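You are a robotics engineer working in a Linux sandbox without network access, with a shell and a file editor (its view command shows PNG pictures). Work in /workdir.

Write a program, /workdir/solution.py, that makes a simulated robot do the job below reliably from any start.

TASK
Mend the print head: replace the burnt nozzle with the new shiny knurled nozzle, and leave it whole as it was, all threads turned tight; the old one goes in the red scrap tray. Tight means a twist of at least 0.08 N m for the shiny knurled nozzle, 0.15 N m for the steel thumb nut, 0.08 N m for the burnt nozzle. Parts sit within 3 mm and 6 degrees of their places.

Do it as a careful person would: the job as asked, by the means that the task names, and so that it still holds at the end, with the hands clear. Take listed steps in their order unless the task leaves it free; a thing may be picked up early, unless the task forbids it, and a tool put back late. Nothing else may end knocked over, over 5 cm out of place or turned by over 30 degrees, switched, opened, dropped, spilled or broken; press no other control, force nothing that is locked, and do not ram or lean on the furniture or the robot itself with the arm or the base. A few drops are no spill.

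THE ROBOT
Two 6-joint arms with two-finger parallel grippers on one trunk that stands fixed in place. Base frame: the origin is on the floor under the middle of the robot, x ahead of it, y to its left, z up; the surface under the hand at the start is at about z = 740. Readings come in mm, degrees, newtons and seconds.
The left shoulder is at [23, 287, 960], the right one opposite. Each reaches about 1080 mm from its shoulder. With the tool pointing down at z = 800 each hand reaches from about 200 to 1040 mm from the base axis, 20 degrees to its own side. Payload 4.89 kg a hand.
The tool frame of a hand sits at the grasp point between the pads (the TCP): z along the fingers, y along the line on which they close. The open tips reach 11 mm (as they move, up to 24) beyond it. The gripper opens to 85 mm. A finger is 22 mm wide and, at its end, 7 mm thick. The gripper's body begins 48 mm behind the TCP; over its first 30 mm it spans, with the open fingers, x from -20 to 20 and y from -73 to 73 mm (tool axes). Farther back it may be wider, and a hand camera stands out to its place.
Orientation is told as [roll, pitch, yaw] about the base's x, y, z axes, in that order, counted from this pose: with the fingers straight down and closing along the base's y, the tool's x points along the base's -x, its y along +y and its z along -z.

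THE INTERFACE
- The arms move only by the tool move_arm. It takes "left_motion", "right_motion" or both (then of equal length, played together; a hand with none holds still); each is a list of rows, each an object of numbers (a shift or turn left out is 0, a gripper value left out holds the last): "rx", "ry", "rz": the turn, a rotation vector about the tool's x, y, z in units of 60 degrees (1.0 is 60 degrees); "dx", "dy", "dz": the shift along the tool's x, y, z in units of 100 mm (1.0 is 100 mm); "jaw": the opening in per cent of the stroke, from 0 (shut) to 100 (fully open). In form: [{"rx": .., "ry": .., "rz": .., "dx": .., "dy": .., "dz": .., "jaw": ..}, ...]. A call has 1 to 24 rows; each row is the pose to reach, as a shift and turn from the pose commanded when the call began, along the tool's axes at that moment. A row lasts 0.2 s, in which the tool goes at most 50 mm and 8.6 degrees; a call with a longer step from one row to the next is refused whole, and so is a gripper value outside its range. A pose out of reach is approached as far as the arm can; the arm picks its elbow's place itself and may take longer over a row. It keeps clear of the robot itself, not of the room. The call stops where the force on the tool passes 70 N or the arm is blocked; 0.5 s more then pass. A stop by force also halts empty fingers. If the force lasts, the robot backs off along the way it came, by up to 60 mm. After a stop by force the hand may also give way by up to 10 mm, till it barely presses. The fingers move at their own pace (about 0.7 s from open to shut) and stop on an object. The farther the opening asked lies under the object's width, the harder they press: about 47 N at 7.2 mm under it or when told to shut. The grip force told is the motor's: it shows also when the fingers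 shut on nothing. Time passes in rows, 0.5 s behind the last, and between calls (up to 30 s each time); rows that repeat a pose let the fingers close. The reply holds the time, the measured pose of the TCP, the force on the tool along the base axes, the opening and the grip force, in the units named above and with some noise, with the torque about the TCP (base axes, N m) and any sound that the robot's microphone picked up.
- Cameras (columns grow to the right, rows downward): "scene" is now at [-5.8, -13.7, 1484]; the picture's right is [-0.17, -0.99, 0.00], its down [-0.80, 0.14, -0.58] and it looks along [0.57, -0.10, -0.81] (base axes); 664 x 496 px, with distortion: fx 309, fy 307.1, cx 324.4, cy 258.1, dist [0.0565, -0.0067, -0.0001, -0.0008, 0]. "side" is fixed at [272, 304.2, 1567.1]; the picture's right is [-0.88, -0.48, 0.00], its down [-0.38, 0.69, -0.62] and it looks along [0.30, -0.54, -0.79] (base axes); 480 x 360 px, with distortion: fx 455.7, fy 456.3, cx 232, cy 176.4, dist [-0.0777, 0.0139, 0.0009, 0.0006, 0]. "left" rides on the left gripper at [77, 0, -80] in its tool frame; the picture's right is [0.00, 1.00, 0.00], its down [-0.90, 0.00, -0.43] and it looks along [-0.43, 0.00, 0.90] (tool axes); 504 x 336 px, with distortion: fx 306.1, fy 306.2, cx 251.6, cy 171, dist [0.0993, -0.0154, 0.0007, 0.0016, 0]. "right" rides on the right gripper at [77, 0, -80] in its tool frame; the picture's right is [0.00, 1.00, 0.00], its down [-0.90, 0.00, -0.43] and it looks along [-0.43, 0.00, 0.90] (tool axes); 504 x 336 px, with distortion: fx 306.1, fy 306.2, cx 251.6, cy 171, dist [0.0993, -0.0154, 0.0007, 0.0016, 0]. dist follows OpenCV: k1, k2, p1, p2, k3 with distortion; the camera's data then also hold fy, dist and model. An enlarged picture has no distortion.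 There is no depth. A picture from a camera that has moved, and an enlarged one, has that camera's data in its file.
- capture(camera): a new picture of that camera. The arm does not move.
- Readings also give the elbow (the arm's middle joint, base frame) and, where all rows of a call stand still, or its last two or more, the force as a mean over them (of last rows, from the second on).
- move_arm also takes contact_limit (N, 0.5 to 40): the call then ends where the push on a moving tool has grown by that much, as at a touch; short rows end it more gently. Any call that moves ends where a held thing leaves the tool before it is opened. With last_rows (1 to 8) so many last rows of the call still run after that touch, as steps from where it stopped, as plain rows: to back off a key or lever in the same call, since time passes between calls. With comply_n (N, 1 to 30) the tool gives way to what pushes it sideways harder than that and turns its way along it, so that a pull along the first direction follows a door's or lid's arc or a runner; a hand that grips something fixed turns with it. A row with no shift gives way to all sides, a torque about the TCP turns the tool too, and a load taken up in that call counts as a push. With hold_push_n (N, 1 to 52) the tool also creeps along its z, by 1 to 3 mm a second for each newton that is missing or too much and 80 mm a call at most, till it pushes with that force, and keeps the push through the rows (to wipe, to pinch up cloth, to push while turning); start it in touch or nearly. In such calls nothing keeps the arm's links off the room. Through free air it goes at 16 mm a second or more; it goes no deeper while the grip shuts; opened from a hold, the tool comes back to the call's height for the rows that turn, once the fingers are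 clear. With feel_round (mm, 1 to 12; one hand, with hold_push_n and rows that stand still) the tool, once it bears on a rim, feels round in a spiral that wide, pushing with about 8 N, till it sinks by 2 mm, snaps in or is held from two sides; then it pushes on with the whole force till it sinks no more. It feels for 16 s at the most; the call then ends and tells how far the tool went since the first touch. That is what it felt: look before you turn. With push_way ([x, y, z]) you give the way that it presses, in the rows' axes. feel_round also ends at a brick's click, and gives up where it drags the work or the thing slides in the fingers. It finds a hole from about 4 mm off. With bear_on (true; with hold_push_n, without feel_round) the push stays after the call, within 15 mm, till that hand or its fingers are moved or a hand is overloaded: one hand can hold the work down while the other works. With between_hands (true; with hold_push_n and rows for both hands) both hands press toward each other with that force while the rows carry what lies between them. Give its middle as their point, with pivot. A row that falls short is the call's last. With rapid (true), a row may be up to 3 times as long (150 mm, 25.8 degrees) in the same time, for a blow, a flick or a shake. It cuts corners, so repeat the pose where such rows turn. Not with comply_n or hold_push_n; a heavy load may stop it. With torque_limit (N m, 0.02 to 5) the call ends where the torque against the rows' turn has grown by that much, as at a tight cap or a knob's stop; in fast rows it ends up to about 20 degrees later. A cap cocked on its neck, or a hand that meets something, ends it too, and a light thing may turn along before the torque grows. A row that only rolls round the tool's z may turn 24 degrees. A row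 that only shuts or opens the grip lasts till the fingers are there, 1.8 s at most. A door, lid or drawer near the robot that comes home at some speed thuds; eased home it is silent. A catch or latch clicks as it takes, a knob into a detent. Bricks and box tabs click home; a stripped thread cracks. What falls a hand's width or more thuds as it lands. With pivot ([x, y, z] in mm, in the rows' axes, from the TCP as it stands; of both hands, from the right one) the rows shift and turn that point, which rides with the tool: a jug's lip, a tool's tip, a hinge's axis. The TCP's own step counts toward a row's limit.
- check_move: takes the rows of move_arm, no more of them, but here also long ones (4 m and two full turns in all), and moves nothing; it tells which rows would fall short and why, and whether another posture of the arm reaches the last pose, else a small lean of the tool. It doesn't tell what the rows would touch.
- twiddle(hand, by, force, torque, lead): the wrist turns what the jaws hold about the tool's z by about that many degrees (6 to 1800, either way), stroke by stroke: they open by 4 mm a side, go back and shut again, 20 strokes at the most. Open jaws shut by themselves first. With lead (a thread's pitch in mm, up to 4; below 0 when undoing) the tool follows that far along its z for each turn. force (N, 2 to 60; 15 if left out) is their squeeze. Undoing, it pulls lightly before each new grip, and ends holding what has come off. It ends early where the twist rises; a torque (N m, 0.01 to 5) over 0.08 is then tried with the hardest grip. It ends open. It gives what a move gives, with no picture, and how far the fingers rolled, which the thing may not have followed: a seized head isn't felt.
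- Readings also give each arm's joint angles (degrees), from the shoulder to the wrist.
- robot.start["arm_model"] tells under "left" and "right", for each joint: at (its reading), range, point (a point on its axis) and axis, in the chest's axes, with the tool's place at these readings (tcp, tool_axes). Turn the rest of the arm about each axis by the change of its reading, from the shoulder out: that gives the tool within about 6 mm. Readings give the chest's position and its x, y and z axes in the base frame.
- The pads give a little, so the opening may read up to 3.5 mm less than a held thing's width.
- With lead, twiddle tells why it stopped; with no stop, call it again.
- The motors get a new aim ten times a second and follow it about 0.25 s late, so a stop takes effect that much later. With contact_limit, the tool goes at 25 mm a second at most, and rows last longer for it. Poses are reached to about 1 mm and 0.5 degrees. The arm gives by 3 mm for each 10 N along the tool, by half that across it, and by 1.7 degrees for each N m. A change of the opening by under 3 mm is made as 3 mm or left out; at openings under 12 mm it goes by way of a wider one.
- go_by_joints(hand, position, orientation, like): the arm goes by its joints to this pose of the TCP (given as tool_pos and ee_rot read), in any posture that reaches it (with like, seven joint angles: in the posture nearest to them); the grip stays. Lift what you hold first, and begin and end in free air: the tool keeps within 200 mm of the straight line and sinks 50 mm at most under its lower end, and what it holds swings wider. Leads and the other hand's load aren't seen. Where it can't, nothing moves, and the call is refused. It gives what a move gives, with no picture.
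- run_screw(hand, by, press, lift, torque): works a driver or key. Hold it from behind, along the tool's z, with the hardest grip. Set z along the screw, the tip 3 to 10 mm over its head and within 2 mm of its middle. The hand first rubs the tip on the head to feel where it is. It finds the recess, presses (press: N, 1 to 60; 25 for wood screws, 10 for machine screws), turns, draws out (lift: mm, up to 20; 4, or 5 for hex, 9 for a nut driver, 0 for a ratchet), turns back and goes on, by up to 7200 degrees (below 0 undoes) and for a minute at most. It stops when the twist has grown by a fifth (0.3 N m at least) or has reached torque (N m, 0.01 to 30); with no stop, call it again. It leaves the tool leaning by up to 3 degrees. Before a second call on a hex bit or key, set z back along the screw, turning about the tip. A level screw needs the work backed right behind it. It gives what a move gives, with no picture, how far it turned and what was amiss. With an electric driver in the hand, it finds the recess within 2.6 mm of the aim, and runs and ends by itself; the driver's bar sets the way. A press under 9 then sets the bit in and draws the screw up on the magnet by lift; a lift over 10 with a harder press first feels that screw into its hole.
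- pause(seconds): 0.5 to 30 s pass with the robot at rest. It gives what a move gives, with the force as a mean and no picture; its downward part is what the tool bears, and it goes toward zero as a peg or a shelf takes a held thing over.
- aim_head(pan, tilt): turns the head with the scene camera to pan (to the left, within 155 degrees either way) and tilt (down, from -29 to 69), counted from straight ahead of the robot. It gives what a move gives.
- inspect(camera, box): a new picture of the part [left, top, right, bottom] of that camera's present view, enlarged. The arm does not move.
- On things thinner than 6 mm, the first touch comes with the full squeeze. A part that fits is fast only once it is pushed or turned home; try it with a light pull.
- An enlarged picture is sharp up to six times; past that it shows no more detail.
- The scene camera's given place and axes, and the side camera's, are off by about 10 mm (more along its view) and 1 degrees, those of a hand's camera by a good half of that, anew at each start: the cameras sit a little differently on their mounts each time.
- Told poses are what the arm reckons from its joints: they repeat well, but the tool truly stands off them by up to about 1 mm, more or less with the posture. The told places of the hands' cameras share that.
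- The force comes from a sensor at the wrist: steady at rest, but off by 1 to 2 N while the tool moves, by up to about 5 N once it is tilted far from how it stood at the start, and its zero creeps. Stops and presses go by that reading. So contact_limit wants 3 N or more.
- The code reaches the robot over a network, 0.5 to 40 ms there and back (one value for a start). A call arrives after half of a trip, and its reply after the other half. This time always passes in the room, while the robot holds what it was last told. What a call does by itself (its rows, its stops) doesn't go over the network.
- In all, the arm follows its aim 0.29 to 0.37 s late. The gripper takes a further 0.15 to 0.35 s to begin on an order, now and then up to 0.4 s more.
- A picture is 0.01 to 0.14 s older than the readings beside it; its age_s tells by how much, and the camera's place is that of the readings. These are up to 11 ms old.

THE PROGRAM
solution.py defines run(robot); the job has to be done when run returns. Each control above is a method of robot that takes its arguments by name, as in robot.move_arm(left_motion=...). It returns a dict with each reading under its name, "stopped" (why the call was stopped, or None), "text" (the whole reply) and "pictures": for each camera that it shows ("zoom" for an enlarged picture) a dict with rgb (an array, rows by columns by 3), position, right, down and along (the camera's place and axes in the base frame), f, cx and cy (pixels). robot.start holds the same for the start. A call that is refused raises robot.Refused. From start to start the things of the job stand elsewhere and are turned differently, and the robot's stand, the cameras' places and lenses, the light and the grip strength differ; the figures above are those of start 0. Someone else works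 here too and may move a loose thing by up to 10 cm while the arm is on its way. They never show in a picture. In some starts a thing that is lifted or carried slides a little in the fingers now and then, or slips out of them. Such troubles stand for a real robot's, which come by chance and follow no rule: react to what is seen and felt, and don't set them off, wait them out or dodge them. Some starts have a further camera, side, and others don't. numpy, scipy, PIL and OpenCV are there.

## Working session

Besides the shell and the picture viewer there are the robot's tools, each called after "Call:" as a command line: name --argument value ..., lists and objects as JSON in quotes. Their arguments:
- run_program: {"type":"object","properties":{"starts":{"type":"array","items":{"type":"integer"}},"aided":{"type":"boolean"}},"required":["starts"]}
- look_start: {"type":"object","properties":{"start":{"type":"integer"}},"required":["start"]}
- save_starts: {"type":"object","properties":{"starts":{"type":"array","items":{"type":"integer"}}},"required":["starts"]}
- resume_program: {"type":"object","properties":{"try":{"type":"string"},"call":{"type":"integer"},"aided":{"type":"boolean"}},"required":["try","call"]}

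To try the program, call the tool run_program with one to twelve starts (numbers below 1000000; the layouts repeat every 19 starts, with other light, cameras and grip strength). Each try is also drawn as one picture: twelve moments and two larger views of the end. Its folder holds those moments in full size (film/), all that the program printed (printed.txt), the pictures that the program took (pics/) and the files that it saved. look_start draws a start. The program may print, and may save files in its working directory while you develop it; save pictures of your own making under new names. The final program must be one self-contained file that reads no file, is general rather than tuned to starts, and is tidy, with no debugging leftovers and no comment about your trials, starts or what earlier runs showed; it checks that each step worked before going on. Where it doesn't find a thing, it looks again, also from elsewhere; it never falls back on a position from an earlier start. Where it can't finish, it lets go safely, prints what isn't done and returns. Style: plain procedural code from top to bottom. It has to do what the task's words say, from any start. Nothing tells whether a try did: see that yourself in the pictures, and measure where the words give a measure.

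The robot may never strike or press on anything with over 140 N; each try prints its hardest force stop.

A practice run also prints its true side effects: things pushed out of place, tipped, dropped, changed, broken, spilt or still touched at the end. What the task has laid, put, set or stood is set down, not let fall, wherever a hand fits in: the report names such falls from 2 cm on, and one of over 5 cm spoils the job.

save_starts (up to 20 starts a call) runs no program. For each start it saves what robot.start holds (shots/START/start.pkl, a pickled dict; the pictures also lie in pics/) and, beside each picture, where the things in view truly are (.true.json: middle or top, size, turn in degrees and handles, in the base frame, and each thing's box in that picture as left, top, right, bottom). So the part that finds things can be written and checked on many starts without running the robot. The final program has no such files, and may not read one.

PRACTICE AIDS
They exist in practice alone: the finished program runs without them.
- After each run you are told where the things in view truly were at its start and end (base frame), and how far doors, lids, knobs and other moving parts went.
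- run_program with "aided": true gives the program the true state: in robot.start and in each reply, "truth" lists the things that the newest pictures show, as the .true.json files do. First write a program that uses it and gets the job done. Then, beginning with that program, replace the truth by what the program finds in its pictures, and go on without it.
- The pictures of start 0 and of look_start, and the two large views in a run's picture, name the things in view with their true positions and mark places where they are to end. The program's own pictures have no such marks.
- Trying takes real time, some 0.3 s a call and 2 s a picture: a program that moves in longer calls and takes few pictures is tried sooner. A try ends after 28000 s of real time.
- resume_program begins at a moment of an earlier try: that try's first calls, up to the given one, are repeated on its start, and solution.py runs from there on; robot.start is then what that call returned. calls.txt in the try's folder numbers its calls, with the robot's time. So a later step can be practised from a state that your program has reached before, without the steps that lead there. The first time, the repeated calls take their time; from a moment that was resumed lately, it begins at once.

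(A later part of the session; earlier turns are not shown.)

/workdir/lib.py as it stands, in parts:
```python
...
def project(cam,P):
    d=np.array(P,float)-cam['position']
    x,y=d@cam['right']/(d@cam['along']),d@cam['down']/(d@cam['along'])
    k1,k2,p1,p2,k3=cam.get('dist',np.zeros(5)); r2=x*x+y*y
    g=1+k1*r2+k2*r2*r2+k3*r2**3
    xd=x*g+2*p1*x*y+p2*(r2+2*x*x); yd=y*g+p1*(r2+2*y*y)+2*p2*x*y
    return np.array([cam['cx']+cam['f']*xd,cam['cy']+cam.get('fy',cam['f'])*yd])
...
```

Call:
run_program --starts '[0,2,3,4,5,6,7,8,9,10,11,12]' --aided true

```text
start 0: the program ran to its end; ended at 33 s after 21 calls; force stops 0; side effects: none; picture: runs/014_start0/film.png
truly, at the start (base frame, mm): cooling duct middle [565.0, -60.0, 824.0], turned -90.0 degrees; shiny knurled nozzle middle [604.0, -88.0, 753.0], turned -50.0 degrees; silicone sock middle [565.0, -37.0, 831.0], turned -90.0 degrees; steel thumb nut middle [565.0, -91.0, 826.0], turned -90.0 degrees; burnt nozzle middle [565.0, -37.0, 831.0], turned -90.0 degrees; red scrap tray top [463.0, -44.0, 744.0], turned 38.0 degrees; sun gear middle [492.0, -280.0, 776.0], turned -90.0 degrees; hand crank middle [490.0, -377.0, 757.0], turned -94.0 degrees; ring gear middle [610.0, -290.0, 746.0], turned -90.0 degrees; planet gear middle [423.0, -395.0, 751.0], turned -68.0 degrees; planet gear middle [423.0, -320.0, 751.0], turned -79.0 degrees; gearbox base middle [605.0, -476.0, 769.0], turned -90.0 degrees; planet gear middle [423.0, -245.0, 751.0], turned -90.0 degrees; shaft cap middle [490.0, -550.0, 747.0], turned 90.0 degrees; nozzle stand middle [450.0, -145.0, 752.0], turned -90.0 degrees; skate bearing middle [420.0, -579.0, 755.0], turned -90.0 degrees
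truly, at the end (base frame, mm): cooling duct middle [565.0, -60.0, 824.0], turned -90.0 degrees; shiny knurled nozzle middle [604.0, -88.0, 753.0], turned -50.0 degrees; silicone sock middle [565.0, -37.0, 831.0], turned -90.0 degrees; steel thumb nut middle [565.0, -91.0, 826.0], turned -90.0 degrees; burnt nozzle middle [565.0, -37.0, 831.0], turned -90.0 degrees; red scrap tray top [463.0, -44.0, 744.0], turned 38.0 degrees; scrap tray middle [463.0, -44.0, 752.0], turned 38.0 degrees; print head leaflet middle [817.0, -123.0, 873.0], turned -86.0 degrees; nozzle stand middle [450.0, -145.0, 752.0], turned -90.0 degrees; ring gear middle [610.0, -290.0, 746.0], turned -90.0 degrees; sun gear middle [492.0, -280.0, 776.0], turned -90.0 degrees; planet gear middle [423.0, -245.0, 751.0], turned -90.0 degrees; planet gear middle [423.0, -320.0, 751.0], turned -79.0 degrees; skate bearing middle [420.0, -579.0, 755.0], turned -90.0 degrees; hand crank middle [490.0, -377.0, 757.0], turned -94.0 degrees; skate bearing middle [420.0, -633.0, 755.0], turned -90.0 degrees
{'name': 'shiny knurled nozzle', 'centre': [604.0, -88.0, 753.0], 'size': [15.0, 15.0, 33.0], 'yaw': -50.0, 'tilt': 90, 'foot_top_z': [745.0, 762.0]}

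start 2: the program ran to its end; ended at 34 s after 21 calls; force stops 0; side effects: none; picture: runs/014_start2/film.png
truly, at the start (base frame, mm): cooling duct middle [665.0, -10.0, 824.0], turned -90.0 degrees; shiny knurled nozzle middle [757.0, -95.0, 747.0], turned -66.0 degrees; silicone sock middle [665.0, 13.0, 831.0], turned -90.0 degrees; steel thumb nut middle [665.0, -41.0, 826.0], turned -90.0 degrees; burnt nozzle middle [665.0, 13.0, 831.0], turned -90.0 degrees; red scrap tray top [548.0, 43.0, 744.0], turned -95.0 degrees; sun gear middle [592.0, -230.0, 776.0], turned -90.0 degrees; planet gear middle [523.0, -195.0, 751.0], turned -90.0 degrees; planet gear middle [523.0, -270.0, 751.0], turned -79.0 degrees; nozzle stand middle [550.0, -95.0, 752.0], turned -90.0 degrees; hand crank middle [590.0, -327.0, 757.0], turned -94.0 degrees; planet gear middle [523.0, -345.0, 751.0], turned -68.0 degrees; ring gear middle [710.0, -240.0, 746.0], turned -90.0 degrees; scrap tray middle [548.0, 43.0, 752.0], turned -95.0 degrees; gearbox base middle [705.0, -426.0, 769.0], turned -90.0 degrees; shaft cap middle [590.0, -500.0, 747.0], turned 90.0 degrees
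truly, at the end (base frame, mm): cooling duct middle [665.0, -10.0, 824.0], turned -90.0 degrees; shiny knurled nozzle middle [757.0, -95.0, 747.0], turned -66.0 degrees; silicone sock middle [665.0, 13.0, 831.0], turned -90.0 degrees; steel thumb nut middle [665.0, -41.0, 826.0], turned -90.0 degrees; burnt nozzle middle [665.0, 13.0, 831.0], turned -90.0 degrees; red scrap tray top [548.0, 43.0, 744.0], turned -95.0 degrees; print head leaflet middle [929.0, -65.0, 873.0], turned -90.0 degrees; ring gear middle [710.0, -240.0, 746.0], turned -90.0 degrees; sun gear middle [592.0, -230.0, 776.0], turned -90.0 degrees; nozzle stand middle [550.0, -95.0, 752.0], turned -90.0 degrees; scrap tray middle [548.0, 43.0, 752.0], turned -95.0 degrees; planet gear middle [523.0, -195.0, 751.0], turned -90.0 degrees; hand crank middle [590.0, -327.0, 757.0], turned -94.0 degrees; planet gear middle [523.0, -270.0, 751.0], turned -79.0 degrees; skate bearing middle [520.0, -583.0, 755.0], turned -90.0 degrees; skate bearing middle [520.0, -529.0, 755.0], turned -90.0 degrees
{'name': 'shiny knurled nozzle', 'centre': [757.0, -95.0, 747.0], 'size': [15.0, 15.0, 33.0], 'yaw': -66.0, 'tilt': 90, 'foot_top_z': [740.0, 755.0]}

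start 3: the program ran to its end; ended at 33 s after 21 calls; force stops 0; side effects: none; picture: runs/014_start3/film.png
truly, at the start (base frame, mm): cooling duct middle [615.0, -10.0, 824.0], turned -90.0 degrees; shiny knurled nozzle middle [567.0, -96.0, 747.0], turned 179.0 degrees; silicone sock middle [615.0, 13.0, 831.0], turned -90.0 degrees; steel thumb nut middle [615.0, -41.0, 826.0], turned -90.0 degrees; burnt nozzle middle [615.0, 13.0, 831.0], turned -90.0 degrees; red scrap tray top [632.0, 106.0, 744.0], turned -90.0 degrees; sun gear middle [542.0, -230.0, 776.0], turned -90.0 degrees; planet gear middle [473.0, -270.0, 751.0], turned -79.0 degrees; hand crank middle [540.0, -327.0, 757.0], turned -94.0 degrees; planet gear middle [473.0, -195.0, 751.0], turned -90.0 degrees; ring gear middle [660.0, -240.0, 746.0], turned -90.0 degrees; planet gear middle [473.0, -345.0, 751.0], turned -68.0 degrees; nozzle stand middle [500.0, -95.0, 752.0], turned -90.0 degrees; gearbox base middle [655.0, -426.0, 769.0], turned -90.0 degrees; scrap tray middle [632.0, 106.0, 752.0], turned -90.0 degrees; shaft cap middle [540.0, -500.0, 747.0], turned 90.0 degrees
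truly, at the end (base frame, mm): cooling duct middle [615.0, -10.0, 824.0], turned -90.0 degrees; shiny knurled nozzle middle [567.0, -96.0, 747.0], turned 179.0 degrees; silicone sock middle [615.0, 13.0, 831.0], turned -90.0 degrees; steel thumb nut middle [615.0, -41.0, 826.0], turned -90.0 degrees; burnt nozzle middle [615.0, 13.0, 831.0], turned -90.0 degrees; red scrap tray top [632.0, 106.0, 744.0], turned -90.0 degrees; nozzle stand middle [500.0, -95.0, 752.0], turned -90.0 degrees; sun gear middle [542.0, -230.0, 776.0], turned -90.0 degrees; planet gear middle [473.0, -195.0, 751.0], turned -90.0 degrees; ring gear middle [660.0, -240.0, 746.0], turned -90.0 degrees; planet gear middle [473.0, -270.0, 751.0], turned -79.0 degrees; scrap tray middle [632.0, 106.0, 752.0], turned -90.0 degrees; hand crank middle [540.0, -327.0, 757.0], turned -94.0 degrees; print head leaflet middle [866.0, -75.0, 873.0], turned -92.0 degrees; planet gear middle [473.0, -345.0, 751.0], turned -68.0 degrees; skate bearing middle [470.0, -583.0, 755.0], turned -90.0 degrees
{'name': 'shiny knurled nozzle', 'centre': [567.0, -96.0, 747.0], 'size': [15.0, 15.0, 33.0], 'yaw': 179.0, 'tilt': 90, 'foot_top_z': [740.0, 755.0]}

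start 4: the program ran to its end; ended at 34 s after 21 calls; force stops 0; side effects: none; picture: runs/014_start4/film.png
truly, at the start (base frame, mm): cooling duct middle [615.0, 40.0, 824.0], turned -90.0 degrees; shiny knurled nozzle middle [621.0, -64.0, 747.0], turned -143.0 degrees; silicone sock middle [615.0, 63.0, 831.0], turned -90.0 degrees; steel thumb nut middle [615.0, 9.0, 826.0], turned -90.0 degrees; burnt nozzle middle [615.0, 63.0, 831.0], turned -90.0 degrees; red scrap tray top [513.0, 79.0, 744.0], turned 113.0 degrees; sun gear middle [542.0, -180.0, 776.0], turned -90.0 degrees; planet gear middle [473.0, -145.0, 751.0], turned -90.0 degrees; ring gear middle [660.0, -190.0, 746.0], turned -90.0 degrees; planet gear middle [473.0, -220.0, 751.0], turned -79.0 degrees; hand crank middle [540.0, -277.0, 757.0], turned -94.0 degrees; scrap tray middle [513.0, 79.0, 752.0], turned 113.0 degrees; nozzle stand middle [500.0, -45.0, 752.0], turned -90.0 degrees; planet gear middle [473.0, -295.0, 751.0], turned -68.0 degrees; gearbox base middle [655.0, -376.0, 769.0], turned -90.0 degrees; print head leaflet middle [897.0, -25.0, 873.0], turned -88.0 degrees
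truly, at the end (base frame, mm): cooling duct middle [615.0, 40.0, 824.0], turned -90.0 degrees; shiny knurled nozzle middle [621.0, -64.0, 747.0], turned -143.0 degrees; silicone sock middle [615.0, 63.0, 831.0], turned -90.0 degrees; steel thumb nut middle [615.0, 9.0, 826.0], turned -90.0 degrees; burnt nozzle middle [615.0, 63.0, 831.0], turned -90.0 degrees; red scrap tray top [513.0, 79.0, 744.0], turned 113.0 degrees; sun gear middle [542.0, -180.0, 776.0], turned -90.0 degrees; nozzle stand middle [500.0, -45.0, 752.0], turned -90.0 degrees; ring gear middle [660.0, -190.0, 746.0], turned -90.0 degrees; planet gear middle [473.0, -145.0, 751.0], turned -90.0 degrees; scrap tray middle [513.0, 79.0, 752.0], turned 113.0 degrees; planet gear middle [473.0, -220.0, 751.0], turned -79.0 degrees; hand crank middle [540.0, -277.0, 757.0], turned -94.0 degrees; print head leaflet middle [897.0, -25.0, 873.0], turned -88.0 degrees; planet gear middle [473.0, -295.0, 751.0], turned -68.0 degrees; gearbox base middle [655.0, -376.0, 769.0], turned -90.0 degrees
{'name': 'shiny knurled nozzle', 'centre': [621.0, -64.0, 747.0], 'size': [15.0, 15.0, 33.0], 'yaw': -143.0, 'tilt': 90, 'foot_top_z': [740.0, 755.0]}

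start 5: the program ran to its end; ended at 34 s after 21 calls; force stops 0; side effects: none; picture: runs/014_start5/film.png
truly, at the start (base frame, mm): cooling duct middle [515.0, 140.0, 824.0], turned -90.0 degrees; shiny knurled nozzle middle [645.0, 116.0, 747.0], turned -91.0 degrees; silicone sock middle [515.0, 163.0, 831.0], turned -90.0 degrees; steel thumb nut middle [515.0, 109.0, 826.0], turned -90.0 degrees; burnt nozzle middle [515.0, 163.0, 831.0], turned -90.0 degrees; red scrap tray top [424.0, 208.0, 744.0], turned -15.0 degrees; sun gear middle [442.0, -80.0, 776.0], turned -90.0 degrees; ring gear middle [560.0, -90.0, 746.0], turned -90.0 degrees; print head leaflet middle [776.0, 78.0, 873.0], turned -91.0 degrees; hand crank middle [440.0, -177.0, 757.0], turned -94.0 degrees; planet gear middle [373.0, -45.0, 751.0], turned -90.0 degrees; planet gear middle [373.0, -120.0, 751.0], turned -79.0 degrees; nozzle stand middle [400.0, 55.0, 752.0], turned -90.0 degrees; gearbox base middle [555.0, -276.0, 769.0], turned -90.0 degrees; planet gear middle [373.0, -195.0, 751.0], turned -68.0 degrees; scrap tray middle [424.0, 208.0, 752.0], turned -15.0 degrees
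truly, at the end (base frame, mm): cooling duct middle [515.0, 140.0, 824.0], turned -90.0 degrees; shiny knurled nozzle middle [645.0, 116.0, 747.0], turned -91.0 degrees; silicone sock middle [515.0, 163.0, 831.0], turned -90.0 degrees; steel thumb nut middle [515.0, 109.0, 826.0], turned -90.0 degrees; burnt nozzle middle [515.0, 163.0, 831.0], turned -90.0 degrees; red scrap tray top [424.0, 208.0, 744.0], turned -15.0 degrees; print head leaflet middle [776.0, 78.0, 873.0], turned -91.0 degrees; ring gear middle [560.0, -90.0, 746.0], turned -90.0 degrees; scrap tray middle [424.0, 208.0, 752.0], turned -15.0 degrees; nozzle stand middle [400.0, 55.0, 752.0], turned -90.0 degrees; sun gear middle [442.0, -80.0, 776.0], turned -90.0 degrees; planet gear middle [373.0, -45.0, 751.0], turned -90.0 degrees; brass thumb nut middle [445.0, -475.0, 748.0], turned 90.0 degrees; skate bearing middle [370.0, -433.0, 755.0], turned -90.0 degrees; bearing stand middle [370.0, -460.0, 748.0], turned -90.0 degrees; brass thumb nut middle [445.0, -415.0, 748.0], turned 90.0 degrees
{'name': 'shiny knurled nozzle', 'centre': [645.0, 116.0, 747.0], 'size': [15.0, 15.0, 33.0], 'yaw': -91.0, 'tilt': 90, 'foot_top_z': [740.0, 755.0]}

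start 6: the program ran to its end; ended at 35 s after 21 calls; force stops 0; side effects: none; picture: runs/014_start6/film.png
truly, at the start (base frame, mm): cooling duct middle [515.0, 140.0, 824.0], turned -90.0 degrees; shiny knurled nozzle middle [370.0, 106.0, 747.0], turned 146.0 degrees; silicone sock middle [515.0, 163.0, 831.0], turned -90.0 degrees; steel thumb nut middle [515.0, 109.0, 826.0], turned -90.0 degrees; burnt nozzle middle [515.0, 163.0, 831.0], turned -90.0 degrees; red scrap tray top [395.0, 230.0, 744.0], turned -90.0 degrees; ring gear middle [560.0, -90.0, 746.0], turned -90.0 degrees; sun gear middle [442.0, -80.0, 776.0], turned -90.0 degrees; print head leaflet middle [801.0, 83.0, 873.0], turned -93.0 degrees; nozzle stand middle [400.0, 55.0, 752.0], turned -90.0 degrees; planet gear middle [373.0, -45.0, 751.0], turned -90.0 degrees; hand crank middle [440.0, -177.0, 757.0], turned -94.0 degrees; planet gear middle [373.0, -120.0, 751.0], turned -79.0 degrees; planet gear middle [373.0, -195.0, 751.0], turned -68.0 degrees; gearbox base middle [555.0, -276.0, 769.0], turned -90.0 degrees; scrap tray middle [395.0, 230.0, 752.0], turned -90.0 degrees
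truly, at the end (base frame, mm): cooling duct middle [515.0, 140.0, 824.0], turned -90.0 degrees; shiny knurled nozzle middle [370.0, 106.0, 747.0], turned 146.0 degrees; silicone sock middle [515.0, 163.0, 831.0], turned -90.0 degrees; steel thumb nut middle [515.0, 109.0, 826.0], turned -90.0 degrees; burnt nozzle middle [515.0, 163.0, 831.0], turned -90.0 degrees; red scrap tray top [395.0, 230.0, 744.0], turned -90.0 degrees; nozzle stand middle [400.0, 55.0, 752.0], turned -90.0 degrees; scrap tray middle [395.0, 230.0, 752.0], turned -90.0 degrees; planet gear middle [373.0, -45.0, 751.0], turned -90.0 degrees; sun gear middle [442.0, -80.0, 776.0], turned -90.0 degrees; planet gear middle [373.0, -120.0, 751.0], turned -79.0 degrees; ring gear middle [560.0, -90.0, 746.0], turned -90.0 degrees; hand crank middle [440.0, -177.0, 757.0], turned -94.0 degrees; planet gear middle [373.0, -195.0, 751.0], turned -68.0 degrees; brass thumb nut middle [445.0, -475.0, 748.0], turned 90.0 degrees; skate bearing middle [370.0, -433.0, 755.0], turned -90.0 degrees
{'name': 'shiny knurled nozzle', 'centre': [370.0, 106.0, 747.0], 'size': [15.0, 15.0, 33.0], 'yaw': 146.0, 'tilt': 90, 'foot_top_z': [740.0, 755.0]}

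start 7: the program ran to its end; ended at 34 s after 21 calls; force stops 0; side effects: none; picture: runs/014_start7/film.png
truly, at the start (base frame, mm): cooling duct middle [615.0, -60.0, 824.0], turned -90.0 degrees; shiny knurled nozzle middle [671.0, -171.0, 747.0], turned -101.0 degrees; silicone sock middle [615.0, -37.0, 831.0], turned -90.0 degrees; steel thumb nut middle [615.0, -91.0, 826.0], turned -90.0 degrees; burnt nozzle middle [615.0, -37.0, 831.0], turned -90.0 degrees; red scrap tray top [712.0, -43.0, 744.0], turned -103.0 degrees; sun gear middle [542.0, -280.0, 776.0], turned -90.0 degrees; planet gear middle [473.0, -245.0, 751.0], turned -90.0 degrees; planet gear middle [473.0, -320.0, 751.0], turned -79.0 degrees; nozzle stand middle [500.0, -145.0, 752.0], turned -90.0 degrees; hand crank middle [540.0, -377.0, 757.0], turned -94.0 degrees; planet gear middle [473.0, -395.0, 751.0], turned -68.0 degrees; ring gear middle [660.0, -290.0, 746.0], turned -90.0 degrees; scrap tray middle [712.0, -43.0, 752.0], turned -103.0 degrees
truly, at the end (base frame, mm): cooling duct middle [615.0, -60.0, 824.0], turned -90.0 degrees; shiny knurled nozzle middle [671.0, -171.0, 747.0], turned -101.0 degrees; silicone sock middle [615.0, -37.0, 831.0], turned -90.0 degrees; steel thumb nut middle [615.0, -91.0, 826.0], turned -90.0 degrees; burnt nozzle middle [615.0, -37.0, 831.0], turned -90.0 degrees; red scrap tray top [712.0, -43.0, 744.0], turned -103.0 degrees; ring gear middle [660.0, -290.0, 746.0], turned -90.0 degrees; scrap tray middle [712.0, -43.0, 752.0], turned -103.0 degrees; sun gear middle [542.0, -280.0, 776.0], turned -90.0 degrees; print head leaflet middle [884.0, -117.0, 873.0], turned -90.0 degrees; nozzle stand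 middle [500.0, -145.0, 752.0], turned -90.0 degrees; planet gear middle [473.0, -245.0, 751.0], turned -90.0 degrees; planet gear middle [473.0, -320.0, 751.0], turned -79.0 degrees; hand crank middle [540.0, -377.0, 757.0], turned -94.0 degrees; planet gear middle [473.0, -395.0, 751.0], turned -68.0 degrees; gearbox base middle [655.0, -476.0, 769.0], turned -90.0 degrees
{'name': 'shiny knurled nozzle', 'centre': [671.0, -171.0, 747.0], 'size': [15.0, 15.0, 33.0], 'yaw': -101.0, 'tilt': 90, 'foot_top_z': [740.0, 755.0]}

start 8: the program ran to its end; ended at 34 s after 21 calls; force stops 0; side effects: none; picture: runs/014_start8/film.png
truly, at the start (base frame, mm): cooling duct middle [565.0, 90.0, 824.0], turned -90.0 degrees; shiny knurled nozzle middle [637.0, 8.0, 747.0], turned 108.0 degrees; silicone sock middle [565.0, 113.0, 831.0], turned -90.0 degrees; steel thumb nut middle [565.0, 59.0, 826.0], turned -90.0 degrees; burnt nozzle middle [565.0, 113.0, 831.0], turned -90.0 degrees; red scrap tray top [476.0, 119.0, 744.0], turned 174.0 degrees; ring gear middle [610.0, -140.0, 746.0], turned -90.0 degrees; sun gear middle [492.0, -130.0, 776.0], turned -90.0 degrees; hand crank middle [490.0, -227.0, 757.0], turned -94.0 degrees; gearbox base middle [605.0, -326.0, 769.0], turned -90.0 degrees; print head leaflet middle [827.0, 25.0, 873.0], turned -88.0 degrees; planet gear middle [423.0, -170.0, 751.0], turned -79.0 degrees; planet gear middle [423.0, -95.0, 751.0], turned -90.0 degrees; planet gear middle [423.0, -245.0, 751.0], turned -68.0 degrees; nozzle stand middle [450.0, 5.0, 752.0], turned -90.0 degrees; scrap tray middle [476.0, 119.0, 752.0], turned 174.0 degrees
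truly, at the end (base frame, mm): cooling duct middle [565.0, 90.0, 824.0], turned -90.0 degrees; shiny knurled nozzle middle [637.0, 8.0, 747.0], turned 108.0 degrees; silicone sock middle [565.0, 113.0, 831.0], turned -90.0 degrees; steel thumb nut middle [565.0, 59.0, 826.0], turned -90.0 degrees; burnt nozzle middle [565.0, 113.0, 831.0], turned -90.0 degrees; red scrap tray top [476.0, 119.0, 744.0], turned 174.0 degrees; print head leaflet middle [827.0, 25.0, 873.0], turned -88.0 degrees; ring gear middle [610.0, -140.0, 746.0], turned -90.0 degrees; sun gear middle [492.0, -130.0, 776.0], turned -90.0 degrees; nozzle stand middle [450.0, 5.0, 752.0], turned -90.0 degrees; scrap tray middle [476.0, 119.0, 752.0], turned 174.0 degrees; planet gear middle [423.0, -95.0, 751.0], turned -90.0 degrees; planet gear middle [423.0, -170.0, 751.0], turned -79.0 degrees; hand crank middle [490.0, -227.0, 757.0], turned -94.0 degrees; skate bearing middle [420.0, -483.0, 755.0], turned -90.0 degrees; planet gear middle [423.0, -245.0, 751.0], turned -68.0 degrees
{'name': 'shiny knurled nozzle', 'centre': [637.0, 8.0, 747.0], 'size': [15.0, 15.0, 33.0], 'yaw': 108.0, 'tilt': 90, 'foot_top_z': [740.0, 755.0]}

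start 9: the program ran to its end; ended at 34 s after 21 calls; force stops 0; side effects: none; picture: runs/014_start9/film.png
truly, at the start (base frame, mm): cooling duct middle [465.0, 40.0, 824.0], turned -90.0 degrees; shiny knurled nozzle middle [408.0, -47.0, 747.0], turned -177.0 degrees; silicone sock middle [465.0, 63.0, 831.0], turned -90.0 degrees; steel thumb nut middle [465.0, 9.0, 826.0], turned -90.0 degrees; burnt nozzle middle [465.0, 63.0, 831.0], turned -90.0 degrees; red scrap tray top [341.0, 75.0, 744.0], turned -90.0 degrees; print head leaflet middle [730.0, -24.0, 873.0], turned -86.0 degrees; ring gear middle [510.0, -190.0, 746.0], turned -90.0 degrees; sun gear middle [392.0, -180.0, 776.0], turned -90.0 degrees; hand crank middle [390.0, -277.0, 757.0], turned -94.0 degrees; nozzle stand middle [350.0, -45.0, 752.0], turned -90.0 degrees; planet gear middle [323.0, -145.0, 751.0], turned -90.0 degrees; planet gear middle [323.0, -220.0, 751.0], turned -79.0 degrees
truly, at the end (base frame, mm): cooling duct middle [465.0, 40.0, 824.0], turned -90.0 degrees; shiny knurled nozzle middle [408.0, -47.0, 747.0], turned -177.0 degrees; silicone sock middle [465.0, 63.0, 831.0], turned -90.0 degrees; steel thumb nut middle [465.0, 9.0, 826.0], turned -90.0 degrees; burnt nozzle middle [465.0, 63.0, 831.0], turned -90.0 degrees; red scrap tray top [341.0, 75.0, 744.0], turned -90.0 degrees; nozzle stand middle [350.0, -45.0, 752.0], turned -90.0 degrees; sun gear middle [392.0, -180.0, 776.0], turned -90.0 degrees; planet gear middle [323.0, -145.0, 751.0], turned -90.0 degrees; scrap tray middle [341.0, 75.0, 752.0], turned -90.0 degrees; ring gear middle [510.0, -190.0, 746.0], turned -90.0 degrees; planet gear middle [323.0, -220.0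, 751.0], turned -79.0 degrees; hand crank middle [390.0, -277.0, 757.0], turned -94.0 degrees; planet gear middle [323.0, -295.0, 751.0], turned -68.0 degrees; print head leaflet middle [730.0, -24.0, 873.0], turned -86.0 degrees; brass thumb nut middle [395.0, -575.0, 748.0], turned 90.0 degrees
{'name': 'shiny knurled nozzle', 'centre': [408.0, -47.0, 747.0], 'size': [15.0, 15.0, 33.0], 'yaw': -177.0, 'tilt': 90, 'foot_top_z': [740.0, 755.0]}

start 10: the program ran to its end; ended at 34 s after 21 calls; force stops 0; side effects: none; picture: runs/014_start10/film.png
truly, at the start (base frame, mm): cooling duct middle [665.0, 90.0, 824.0], turned -90.0 degrees; shiny knurled nozzle middle [616.0, 206.0, 747.0], turned -2.0 degrees; silicone sock middle [665.0, 113.0, 831.0], turned -90.0 degrees; steel thumb nut middle [665.0, 59.0, 826.0], turned -90.0 degrees; burnt nozzle middle [665.0, 113.0, 831.0], turned -90.0 degrees; red scrap tray top [532.0, 123.0, 744.0], turned 75.0 degrees; sun gear middle [592.0, -130.0, 776.0], turned -90.0 degrees; planet gear middle [523.0, -95.0, 751.0], turned -90.0 degrees; planet gear middle [523.0, -170.0, 751.0], turned -79.0 degrees; nozzle stand middle [550.0, 5.0, 752.0], turned -90.0 degrees; hand crank middle [590.0, -227.0, 757.0], turned -94.0 degrees; planet gear middle [523.0, -245.0, 751.0], turned -68.0 degrees; ring gear middle [710.0, -140.0, 746.0], turned -90.0 degrees; scrap tray middle [532.0, 123.0, 752.0], turned 75.0 degrees
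truly, at the end (base frame, mm): cooling duct middle [665.0, 90.0, 824.0], turned -90.0 degrees; shiny knurled nozzle middle [616.0, 206.0, 747.0], turned -2.0 degrees; silicone sock middle [665.0, 113.0, 831.0], turned -90.0 degrees; steel thumb nut middle [665.0, 59.0, 826.0], turned -90.0 degrees; burnt nozzle middle [665.0, 113.0, 831.0], turned -90.0 degrees; red scrap tray top [532.0, 123.0, 744.0], turned 75.0 degrees; scrap tray middle [532.0, 123.0, 752.0], turned 75.0 degrees; nozzle stand middle [550.0, 5.0, 752.0], turned -90.0 degrees; planet gear middle [523.0, -95.0, 751.0], turned -90.0 degrees; sun gear middle [592.0, -130.0, 776.0], turned -90.0 degrees; skate bearing middle [520.0, -483.0, 755.0], turned -90.0 degrees; bearing stand middle [520.0, -510.0, 748.0], turned -90.0 degrees; print head leaflet middle [961.0, 34.0, 873.0], turned -89.0 degrees; ring gear middle [710.0, -140.0, 746.0], turned -90.0 degrees; skate bearing middle [520.0, -429.0, 755.0], turned -90.0 degrees; brass thumb nut middle [595.0, -525.0, 748.0], turned 90.0 degrees
{'name': 'shiny knurled nozzle', 'centre': [616.0, 206.0, 747.0], 'size': [15.0, 15.0, 33.0], 'yaw': -2.0, 'tilt': 90, 'foot_top_z': [740.0, 755.0]}

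start 11: the program ran to its end; ended at 33 s after 21 calls; force stops 0; side effects: none; picture: runs/014_start11/film.png
truly, at the start (base frame, mm): cooling duct middle [665.0, -10.0, 824.0], turned -90.0 degrees; shiny knurled nozzle middle [750.0, -39.0, 747.0], turned -145.0 degrees; silicone sock middle [665.0, 13.0, 831.0], turned -90.0 degrees; steel thumb nut middle [665.0, -41.0, 826.0], turned -90.0 degrees; burnt nozzle middle [665.0, 13.0, 831.0], turned -90.0 degrees; red scrap tray top [549.0, 6.0, 744.0], turned -139.0 degrees; sun gear middle [592.0, -230.0, 776.0], turned -90.0 degrees; planet gear middle [523.0, -270.0, 751.0], turned -79.0 degrees; planet gear middle [523.0, -195.0, 751.0], turned -90.0 degrees; planet gear middle [523.0, -345.0, 751.0], turned -68.0 degrees; hand crank middle [590.0, -327.0, 757.0], turned -94.0 degrees; nozzle stand middle [550.0, -95.0, 752.0], turned -90.0 degrees; ring gear middle [710.0, -240.0, 746.0], turned -90.0 degrees; scrap tray middle [549.0, 6.0, 752.0], turned -139.0 degrees; shaft cap middle [590.0, -500.0, 747.0], turned 90.0 degrees; gearbox base middle [705.0, -426.0, 769.0], turned -90.0 degrees
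truly, at the end (base frame, mm): cooling duct middle [665.0, -10.0, 824.0], turned -90.0 degrees; shiny knurled nozzle middle [750.0, -39.0, 747.0], turned -145.0 degrees; silicone sock middle [665.0, 13.0, 831.0], turned -90.0 degrees; steel thumb nut middle [665.0, -41.0, 826.0], turned -90.0 degrees; burnt nozzle middle [665.0, 13.0, 831.0], turned -90.0 degrees; red scrap tray top [549.0, 6.0, 744.0], turned -139.0 degrees; print head leaflet middle [913.0, -69.0, 873.0], turned -86.0 degrees; ring gear middle [710.0, -240.0, 746.0], turned -90.0 degrees; scrap tray middle [549.0, 6.0, 752.0], turned -139.0 degrees; nozzle stand middle [550.0, -95.0, 752.0], turned -90.0 degrees; sun gear middle [592.0, -230.0, 776.0], turned -90.0 degrees; planet gear middle [523.0, -195.0, 751.0], turned -90.0 degrees; planet gear middle [523.0, -270.0, 751.0], turned -79.0 degrees; hand crank middle [590.0, -327.0, 757.0], turned -94.0 degrees; skate bearing middle [520.0, -583.0, 755.0], turned -90.0 degrees; skate bearing middle [520.0, -529.0, 755.0], turned -90.0 degrees
{'name': 'shiny knurled nozzle', 'centre': [750.0, -39.0, 747.0], 'size': [15.0, 15.0, 33.0], 'yaw': -145.0, 'tilt': 90, 'foot_top_z': [740.0, 755.0]}

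start 12: the program ran to its end; ended at 34 s after 21 calls; force stops 0; side effects: none; picture: runs/014_start12/film.png
truly, at the start (base frame, mm): cooling duct middle [515.0, 40.0, 824.0], turned -90.0 degrees; shiny knurled nozzle middle [422.0, 93.0, 747.0], turned -91.0 degrees; silicone sock middle [515.0, 63.0, 831.0], turned -90.0 degrees; steel thumb nut middle [515.0, 9.0, 826.0], turned -90.0 degrees; burnt nozzle middle [515.0, 63.0, 831.0], turned -90.0 degrees; red scrap tray top [613.0, -4.0, 744.0], turned 5.0 degrees; sun gear middle [442.0, -180.0, 776.0], turned -90.0 degrees; ring gear middle [560.0, -190.0, 746.0], turned -90.0 degrees; hand crank middle [440.0, -277.0, 757.0], turned -94.0 degrees; planet gear middle [373.0, -145.0, 751.0], turned -90.0 degrees; planet gear middle [373.0, -220.0, 751.0], turned -79.0 degrees; scrap tray middle [613.0, -4.0, 752.0], turned 5.0 degrees; nozzle stand middle [400.0, -45.0, 752.0], turned -90.0 degrees; print head leaflet middle [779.0, -15.0, 873.0], turned -90.0 degrees; planet gear middle [373.0, -295.0, 751.0], turned -68.0 degrees; gearbox base middle [555.0, -376.0, 769.0], turned -90.0 degrees
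truly, at the end (base frame, mm): cooling duct middle [515.0, 40.0, 824.0], turned -90.0 degrees; shiny knurled nozzle middle [422.0, 93.0, 747.0], turned -91.0 degrees; silicone sock middle [515.0, 63.0, 831.0], turned -90.0 degrees; steel thumb nut middle [515.0, 9.0, 826.0], turned -90.0 degrees; burnt nozzle middle [515.0, 63.0, 831.0], turned -90.0 degrees; red scrap tray top [613.0, -4.0, 744.0], turned 5.0 degrees; nozzle stand middle [400.0, -45.0, 752.0], turned -90.0 degrees; scrap tray middle [613.0, -4.0, 752.0], turned 5.0 degrees; planet gear middle [373.0, -145.0, 751.0], turned -90.0 degrees; sun gear middle [442.0, -180.0, 776.0], turned -90.0 degrees; ring gear middle [560.0, -190.0, 746.0], turned -90.0 degrees; planet gear middle [373.0, -220.0, 751.0], turned -79.0 degrees; skate bearing middle [370.0, -533.0, 755.0], turned -90.0 degrees; brass thumb nut middle [445.0, -575.0, 748.0], turned 90.0 degrees; skate bearing middle [370.0, -479.0, 755.0], turned -90.0 degrees; brass thumb nut middle [445.0, -515.0, 748.0], turned 90.0 degrees
{'name': 'shiny knurled nozzle', 'centre': [422.0, 93.0, 747.0], 'size': [15.0, 15.0, 33.0], 'yaw': -91.0, 'tilt': 90, 'foot_top_z': [740.0, 755.0]}
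```

```bash
cd /workdir; ls runs/*/data.pkl
```

```text
runs/014_start0/data.pkl
runs/014_start10/data.pkl
runs/014_start11/data.pkl
runs/014_start12/data.pkl
runs/014_start2/data.pkl
runs/014_start3/data.pkl
runs/014_start4/data.pkl
runs/014_start5/data.pkl
runs/014_start6/data.pkl
runs/014_start7/data.pkl
runs/014_start8/data.pkl
runs/014_start9/data.pkl
```

```bash
cd /workdir; cat > m3.py <<'E'
import pickle,cv2,numpy as np,glob
D={s:pickle.load(open(f'runs/014_start{s}/data.pkl','rb')) for s in [0,2,3,4,5,6,7,8,9,10,11,12]}
rows=[]
for s,idx in [(0,[0,1,2,3]),(0,[4,5,6,7]),(11,[1,2,5,6])]:
    rows.append(np.hstack([cv2.resize(D[s]['views'][i][1]['rgb'],(420,280),interpolation=cv2.INTER_AREA) for i in idx]))
t=[cv2.resize(D[s]['views'][i][1]['rgb'],(280,186),interpolation=cv2.INTER_AREA) for s in D for i in (8,9)]
for k in range(4): rows.append(np.hstack(t[k*6:k*6+6]))
cv2.imwrite('m.png',np.vstack(rows)[:,:,::-1])
E
python3 m3.py
```

```text
(no output)
```

View /workdir/m.png

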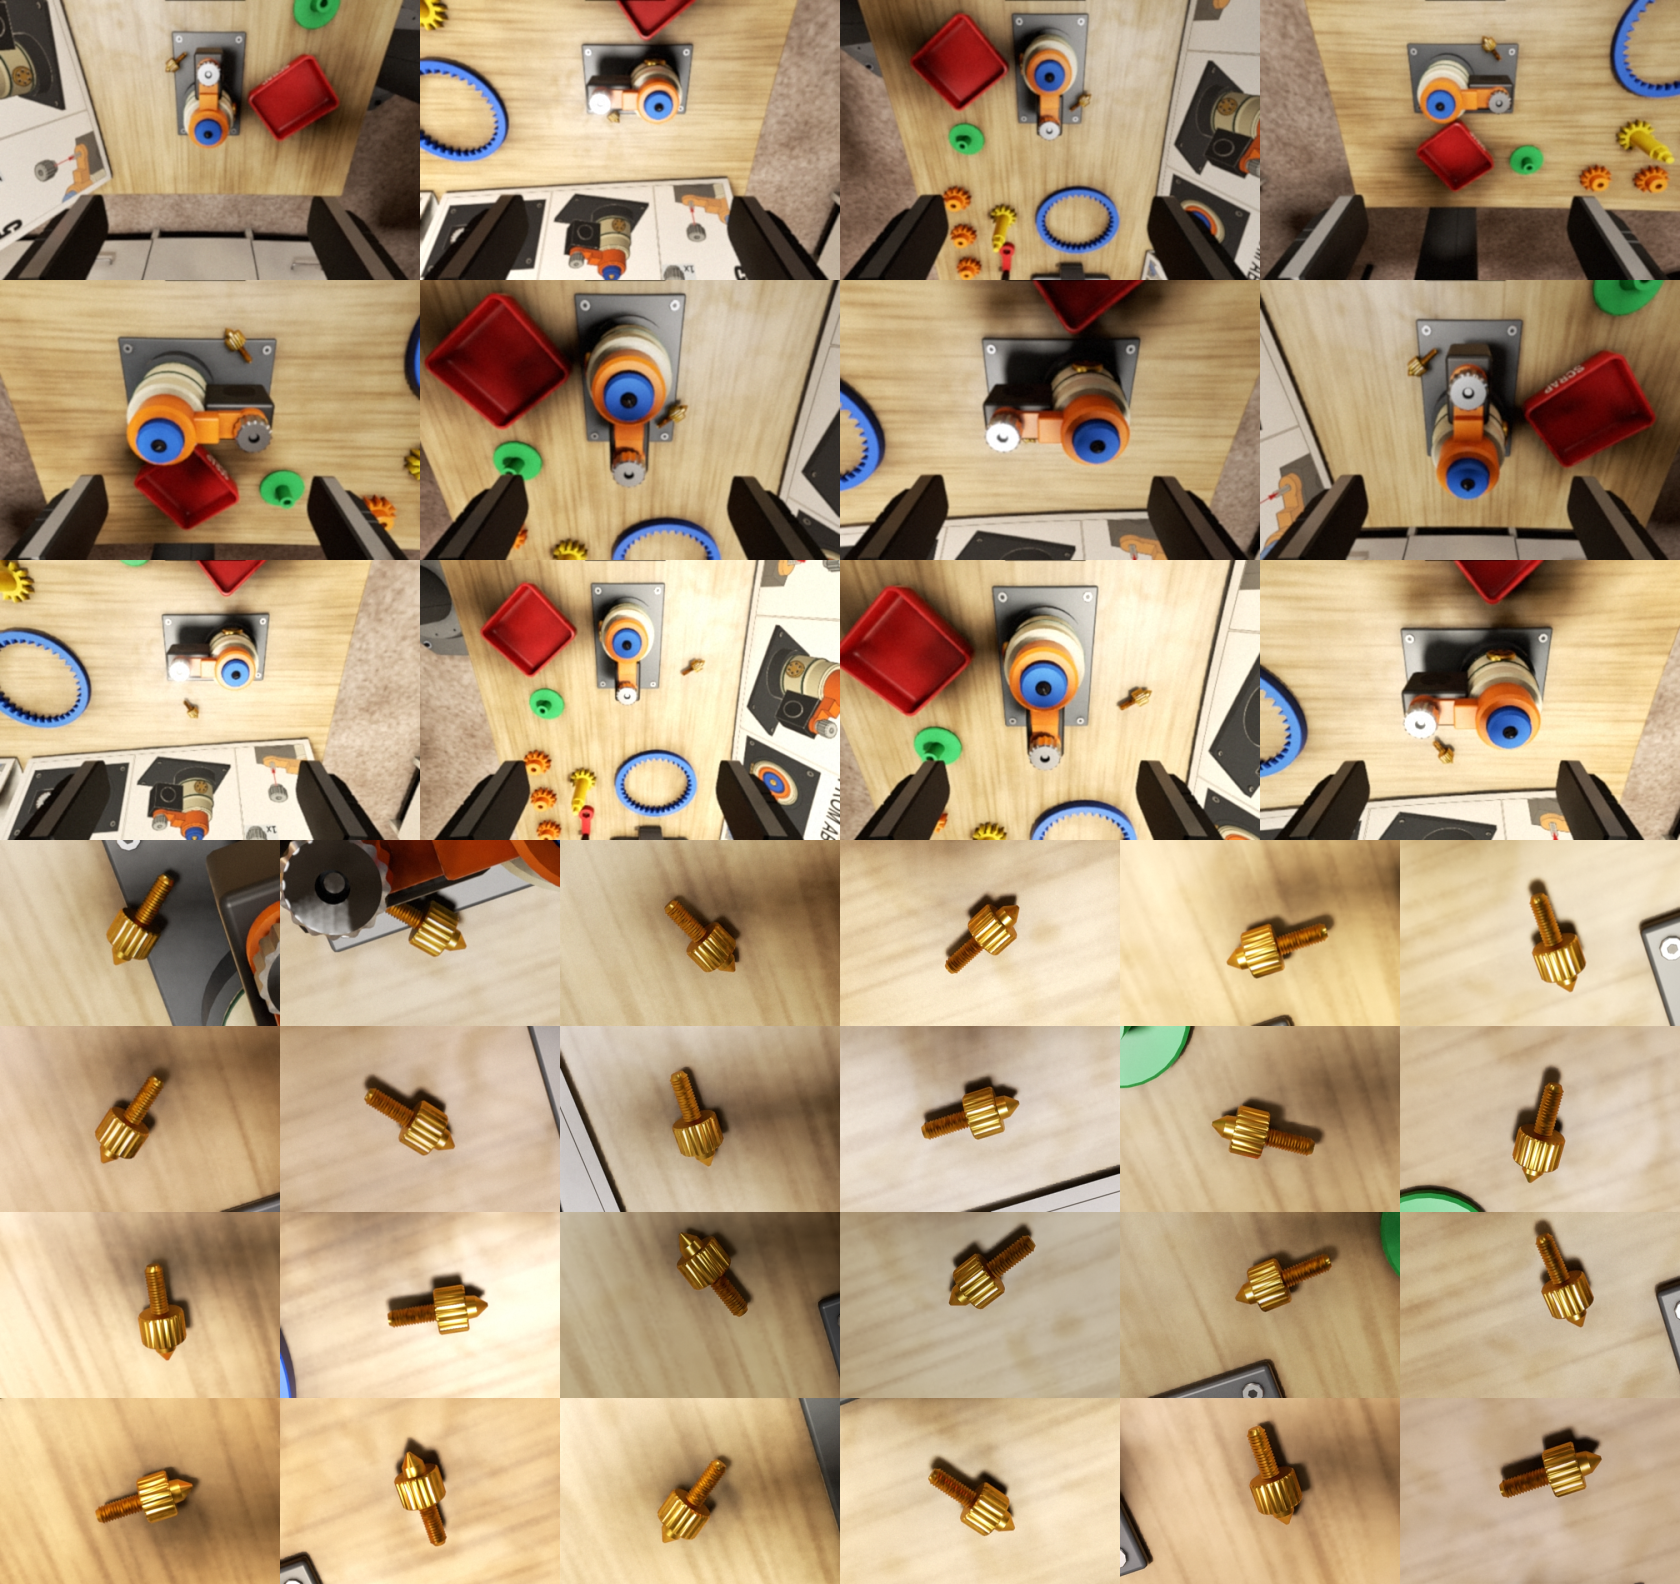

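```bash
cd /workdir; cat > geo.py <<'E'
import numpy as np, cv2, pickle, json
from scipy.spatial.transform import Rotation as Rot
from scipy.optimize import least_squares
np.set_printoptions(precision=2,suppress=True,linewidth=160)
def view_of(pic,err=np.zeros(6)):
    M=np.array([pic['right'],pic['down'],pic['along']],float)
    return dict(rgb=pic['rgb'],C=np.array(pic['position'])+err[:3]@M,M=Rot.from_rotvec(np.radians(err[3:])).as_matrix()@M,
        f=np.array([pic['f'],pic.get('fy',pic['f'])]),c=np.array([pic['cx'],pic['cy']]),dist=np.array(pic.get('dist',np.zeros(5)),float))
def project(v,P):
    d=(np.asarray(P,float)-v['C'])@v['M'].T
    x,y=d[...,0]/d[...,2],d[...,1]/d[...,2]
    k1,k2,p1,p2,k3=v['dist']; r2=x*x+y*y
    g=1+r2*(k1+r2*(k2+r2*k3))
    return np.stack([x*g+2*p1*x*y+p2*(r2+2*x*x),y*g+p1*(r2+2*y*y)+2*p2*x*y],-1)*v['f']+v['c']
def on_plane(v,uv,z):
    K=np.array([[v['f'][0],0,v['c'][0]],[0,v['f'][1],v['c'][1]],[0,0,1]])
    n=cv2.undistortPoints(np.array(uv,float).reshape(-1,1,2),K,v['dist']).reshape(-1,2)
    d=np.c_[n,np.ones(len(n))]@v['M']
    return (v['C']+d*((z-v['C'][2])/d[:,2:])).reshape(np.shape(uv)[:-1]+(3,))
def rect(v,c,half,res,img=None):
    a=np.arange(-half,half+1e-6,res)
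    X,Y=np.meshgrid(a,a,indexing='ij')
    uv=project(v,np.stack([c[0]+X,c[1]+Y,0*X+c[2]],-1)).astype(np.float32)
    return cv2.remap(v['rgb'] if img is None else img,uv[...,0],uv[...,1],cv2.INTER_CUBIC)
def load(path):
    p=json.load(open(path.replace('.png','.json'))); p['rgb']=cv2.imread(path)[:,:,::-1].copy(); return p
E
cat > t1.py <<'E'
from geo import *
def hole(v,c,half,dark=True,r=4):
    im=rect(v,c,half,0.2).astype(np.float32)
    return im
def ringfind(v,c,radii,half):
    res=0.2; R=max(radii)+half+1.5; R=round(R/res)*res
    im=cv2.GaussianBlur(np.sqrt(rect(v,c,R,res).astype(np.float32).clip(0)),(0,0),1.0)
    gx,gy=np.gradient(im,axis=(0,1)); n=im.shape[0]; m=int(half/res); o=n//2
    best=None
    for r in radii:
        S=0
        for t in np.arange(48)*np.pi/24:
            i,j=o+int(round(r*np.cos(t)/res)),o+int(round(r*np.sin(t)/res))
            g=np.linalg.norm((gx*np.cos(t)+gy*np.sin(t))[i-m:i+m+1,j-m:j+m+1],axis=2)
            S=S+g/(g+0.4)/48
        S=cv2.GaussianBlur(S,(0,0),0.8)
        k=np.unravel_index(S.argmax(),S.shape)
        if best is None or S.max()>best[0]: best=(S.max(),r,np.array(c)+[(k[0]-m)*res,(k[1]-m)*res,0])
    return best
out={}
for s in [0,2,3,4,5,6,7,8,9,10,11,12]:
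    D=pickle.load(open(f'runs/014_start{s}/data.pkl','rb'))
    T={t['name']:t for t in D['start']['truth']}
    h=np.array(T['silicone sock']['centre']); h[2]=740
    pics=[v[1] for v in D['views'][:8]]
    X=np.array([[0,0,103],[0,-54,94],[32,28,6],[-32,28,6],[32,-76,6],[-32,-76,6]],float)+h
    err=np.zeros(6)
    for it,half in enumerate([9,4,2]):
        obs=[]
        for i,p in enumerate(pics):
            v=view_of(p,err)
            for k in range(6 if it else 2):
                sc,r,c=ringfind(v,X[k],[[11,12,13],[3.2,3.6,10.3],[3.4,3.8]][min(k,2)] ,half)
                if sc>0.33: obs.append((i,k,project(v,c),r,sc))
        def f(x):
            vs=[view_of(p,x[:6]) for p in pics]; Y=x[6:].reshape(-1,3)
            return np.r_[np.concatenate([project(vs[i],Y[k])-uv for i,k,uv,_,_ in obs])/0.3,x[:3]/5,x[3:6]/0.6,(Y[0,2]-843)*10,((Y-X)/(3 if it else 0.5)).ravel()]
        o=least_squares(f,np.r_[err,X.ravel()],loss='cauchy'); err=o.x[:6]; X=o.x[6:].reshape(-1,3)
    r=np.abs(o.fun[:2*len(obs)])*0.3
    print(s,err,len(obs),'med',np.median(r).round(2),(X-h).ravel())
    out[s]=(err,X)
pickle.dump(out,open('cal0.pkl','wb'))
E
python3 t1.py
```

```text
0 [1.   1.68 6.68 0.81 0.09 0.07] 35 med 0.16 [  1.78  -0.2  103.     1.53 -53.4   96.64  30.99  21.94  14.69 -29.31  24.85  12.    35.06 -74.43  10.97 -31.93 -74.04  11.02]
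2 [ -1.6    0.86 -19.05   0.28  -0.36  -0.14] 36 med 0.12 [ -0.81   0.31 103.    -0.81 -53.55  96.75  30.64  26.29  13.39 -32.26  24.76  10.56  33.02 -74.48  10.92 -34.61 -74.42  10.74]
3 [-4.13 -1.67  7.09 -0.33 -0.01 -0.07] 32 med 0.15 [  0.65   0.99 103.     0.76 -52.38  96.64  35.24  25.34   6.17 -30.66  21.99  14.66  34.46 -73.21  11.43 -32.71 -73.43  11.09]
4 [ 3.67  1.75  1.55  0.16 -0.05  0.16] 35 med 0.19 [ -0.77   0.94 102.99  -0.85 -52.13  98.53  33.11  25.72  15.52 -31.19  23.93  13.85  33.5  -76.86   5.89 -34.46 -72.8   13.27]
5 [ 5.16  4.11 -6.43 -0.27  0.26  0.18] 39 med 0.18 [ -0.84   1.28 103.    -1.13 -52.37  98.24  28.46  28.1    2.41 -31.42  26.13   8.51  33.36 -77.25   5.29 -34.95 -72.94  12.72]
6 [-0.21 -4.41  5.16  0.08 -0.03 -0.04] 36 med 0.1 [ -0.6    0.25 103.    -0.34 -53.42  96.47  32.16  33.     4.53 -33.1   23.56   8.66  33.63 -73.99  10.71 -33.89 -74.39  10.99]
7 [-5.15 -0.12 -4.24  0.05  0.02 -0.04] 33 med 0.1 [  0.19  -0.11 103.     0.26 -52.89  96.45  29.26  24.76  15.76 -32.24  21.95  12.24  33.36 -73.29  11.67 -33.11 -73.51  12.81]
8 [-3.45  7.88  2.36  0.74 -0.11 -0.1 ] 37 med 0.13 [ -0.07   1.16 103.     0.19 -52.48  96.14  32.86  32.06   3.07 -27.42  26.24  19.63  34.18 -73.21   9.86 -33.59 -73.42   9.75]
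9 [-5.89  6.13 -1.61  0.93  0.23  0.  ] 33 med 0.07 [  0.32   0.88 103.     0.14 -51.82  96.35  31.52  31.34   4.56 -33.08  24.61  10.63  33.52 -72.6   11.36 -33.29 -72.31  11.51]
10 [-1.55  0.31 -6.08 -0.09 -0.31 -0.21] 35 med 0.17 [  0.54   0.55 103.     1.06 -52.83  96.28  32.08  28.18  11.07 -31.37  28.23  12.83  35.06 -73.33  11.5  -32.36 -74.02  11.22]
11 [ 3.63 -0.23  0.64 -0.15  0.1   0.05] 36 med 0.24 [ -0.35   0.36 103.    -0.17 -51.96  96.62  31.59  24.63  16.92 -31.45  23.68  11.03  31.61 -76.06   5.04 -33.24 -72.68  12.51]
12 [-2.52  4.9   4.36  0.36  0.02 -0.09] 34 med 0.18 [  0.36   0.71 103.     0.26 -53.13  96.5   32.52  32.7   10.07 -32.25  22.61  12.72  33.96 -73.95  11.05 -33.6  -73.74  11.37]
```

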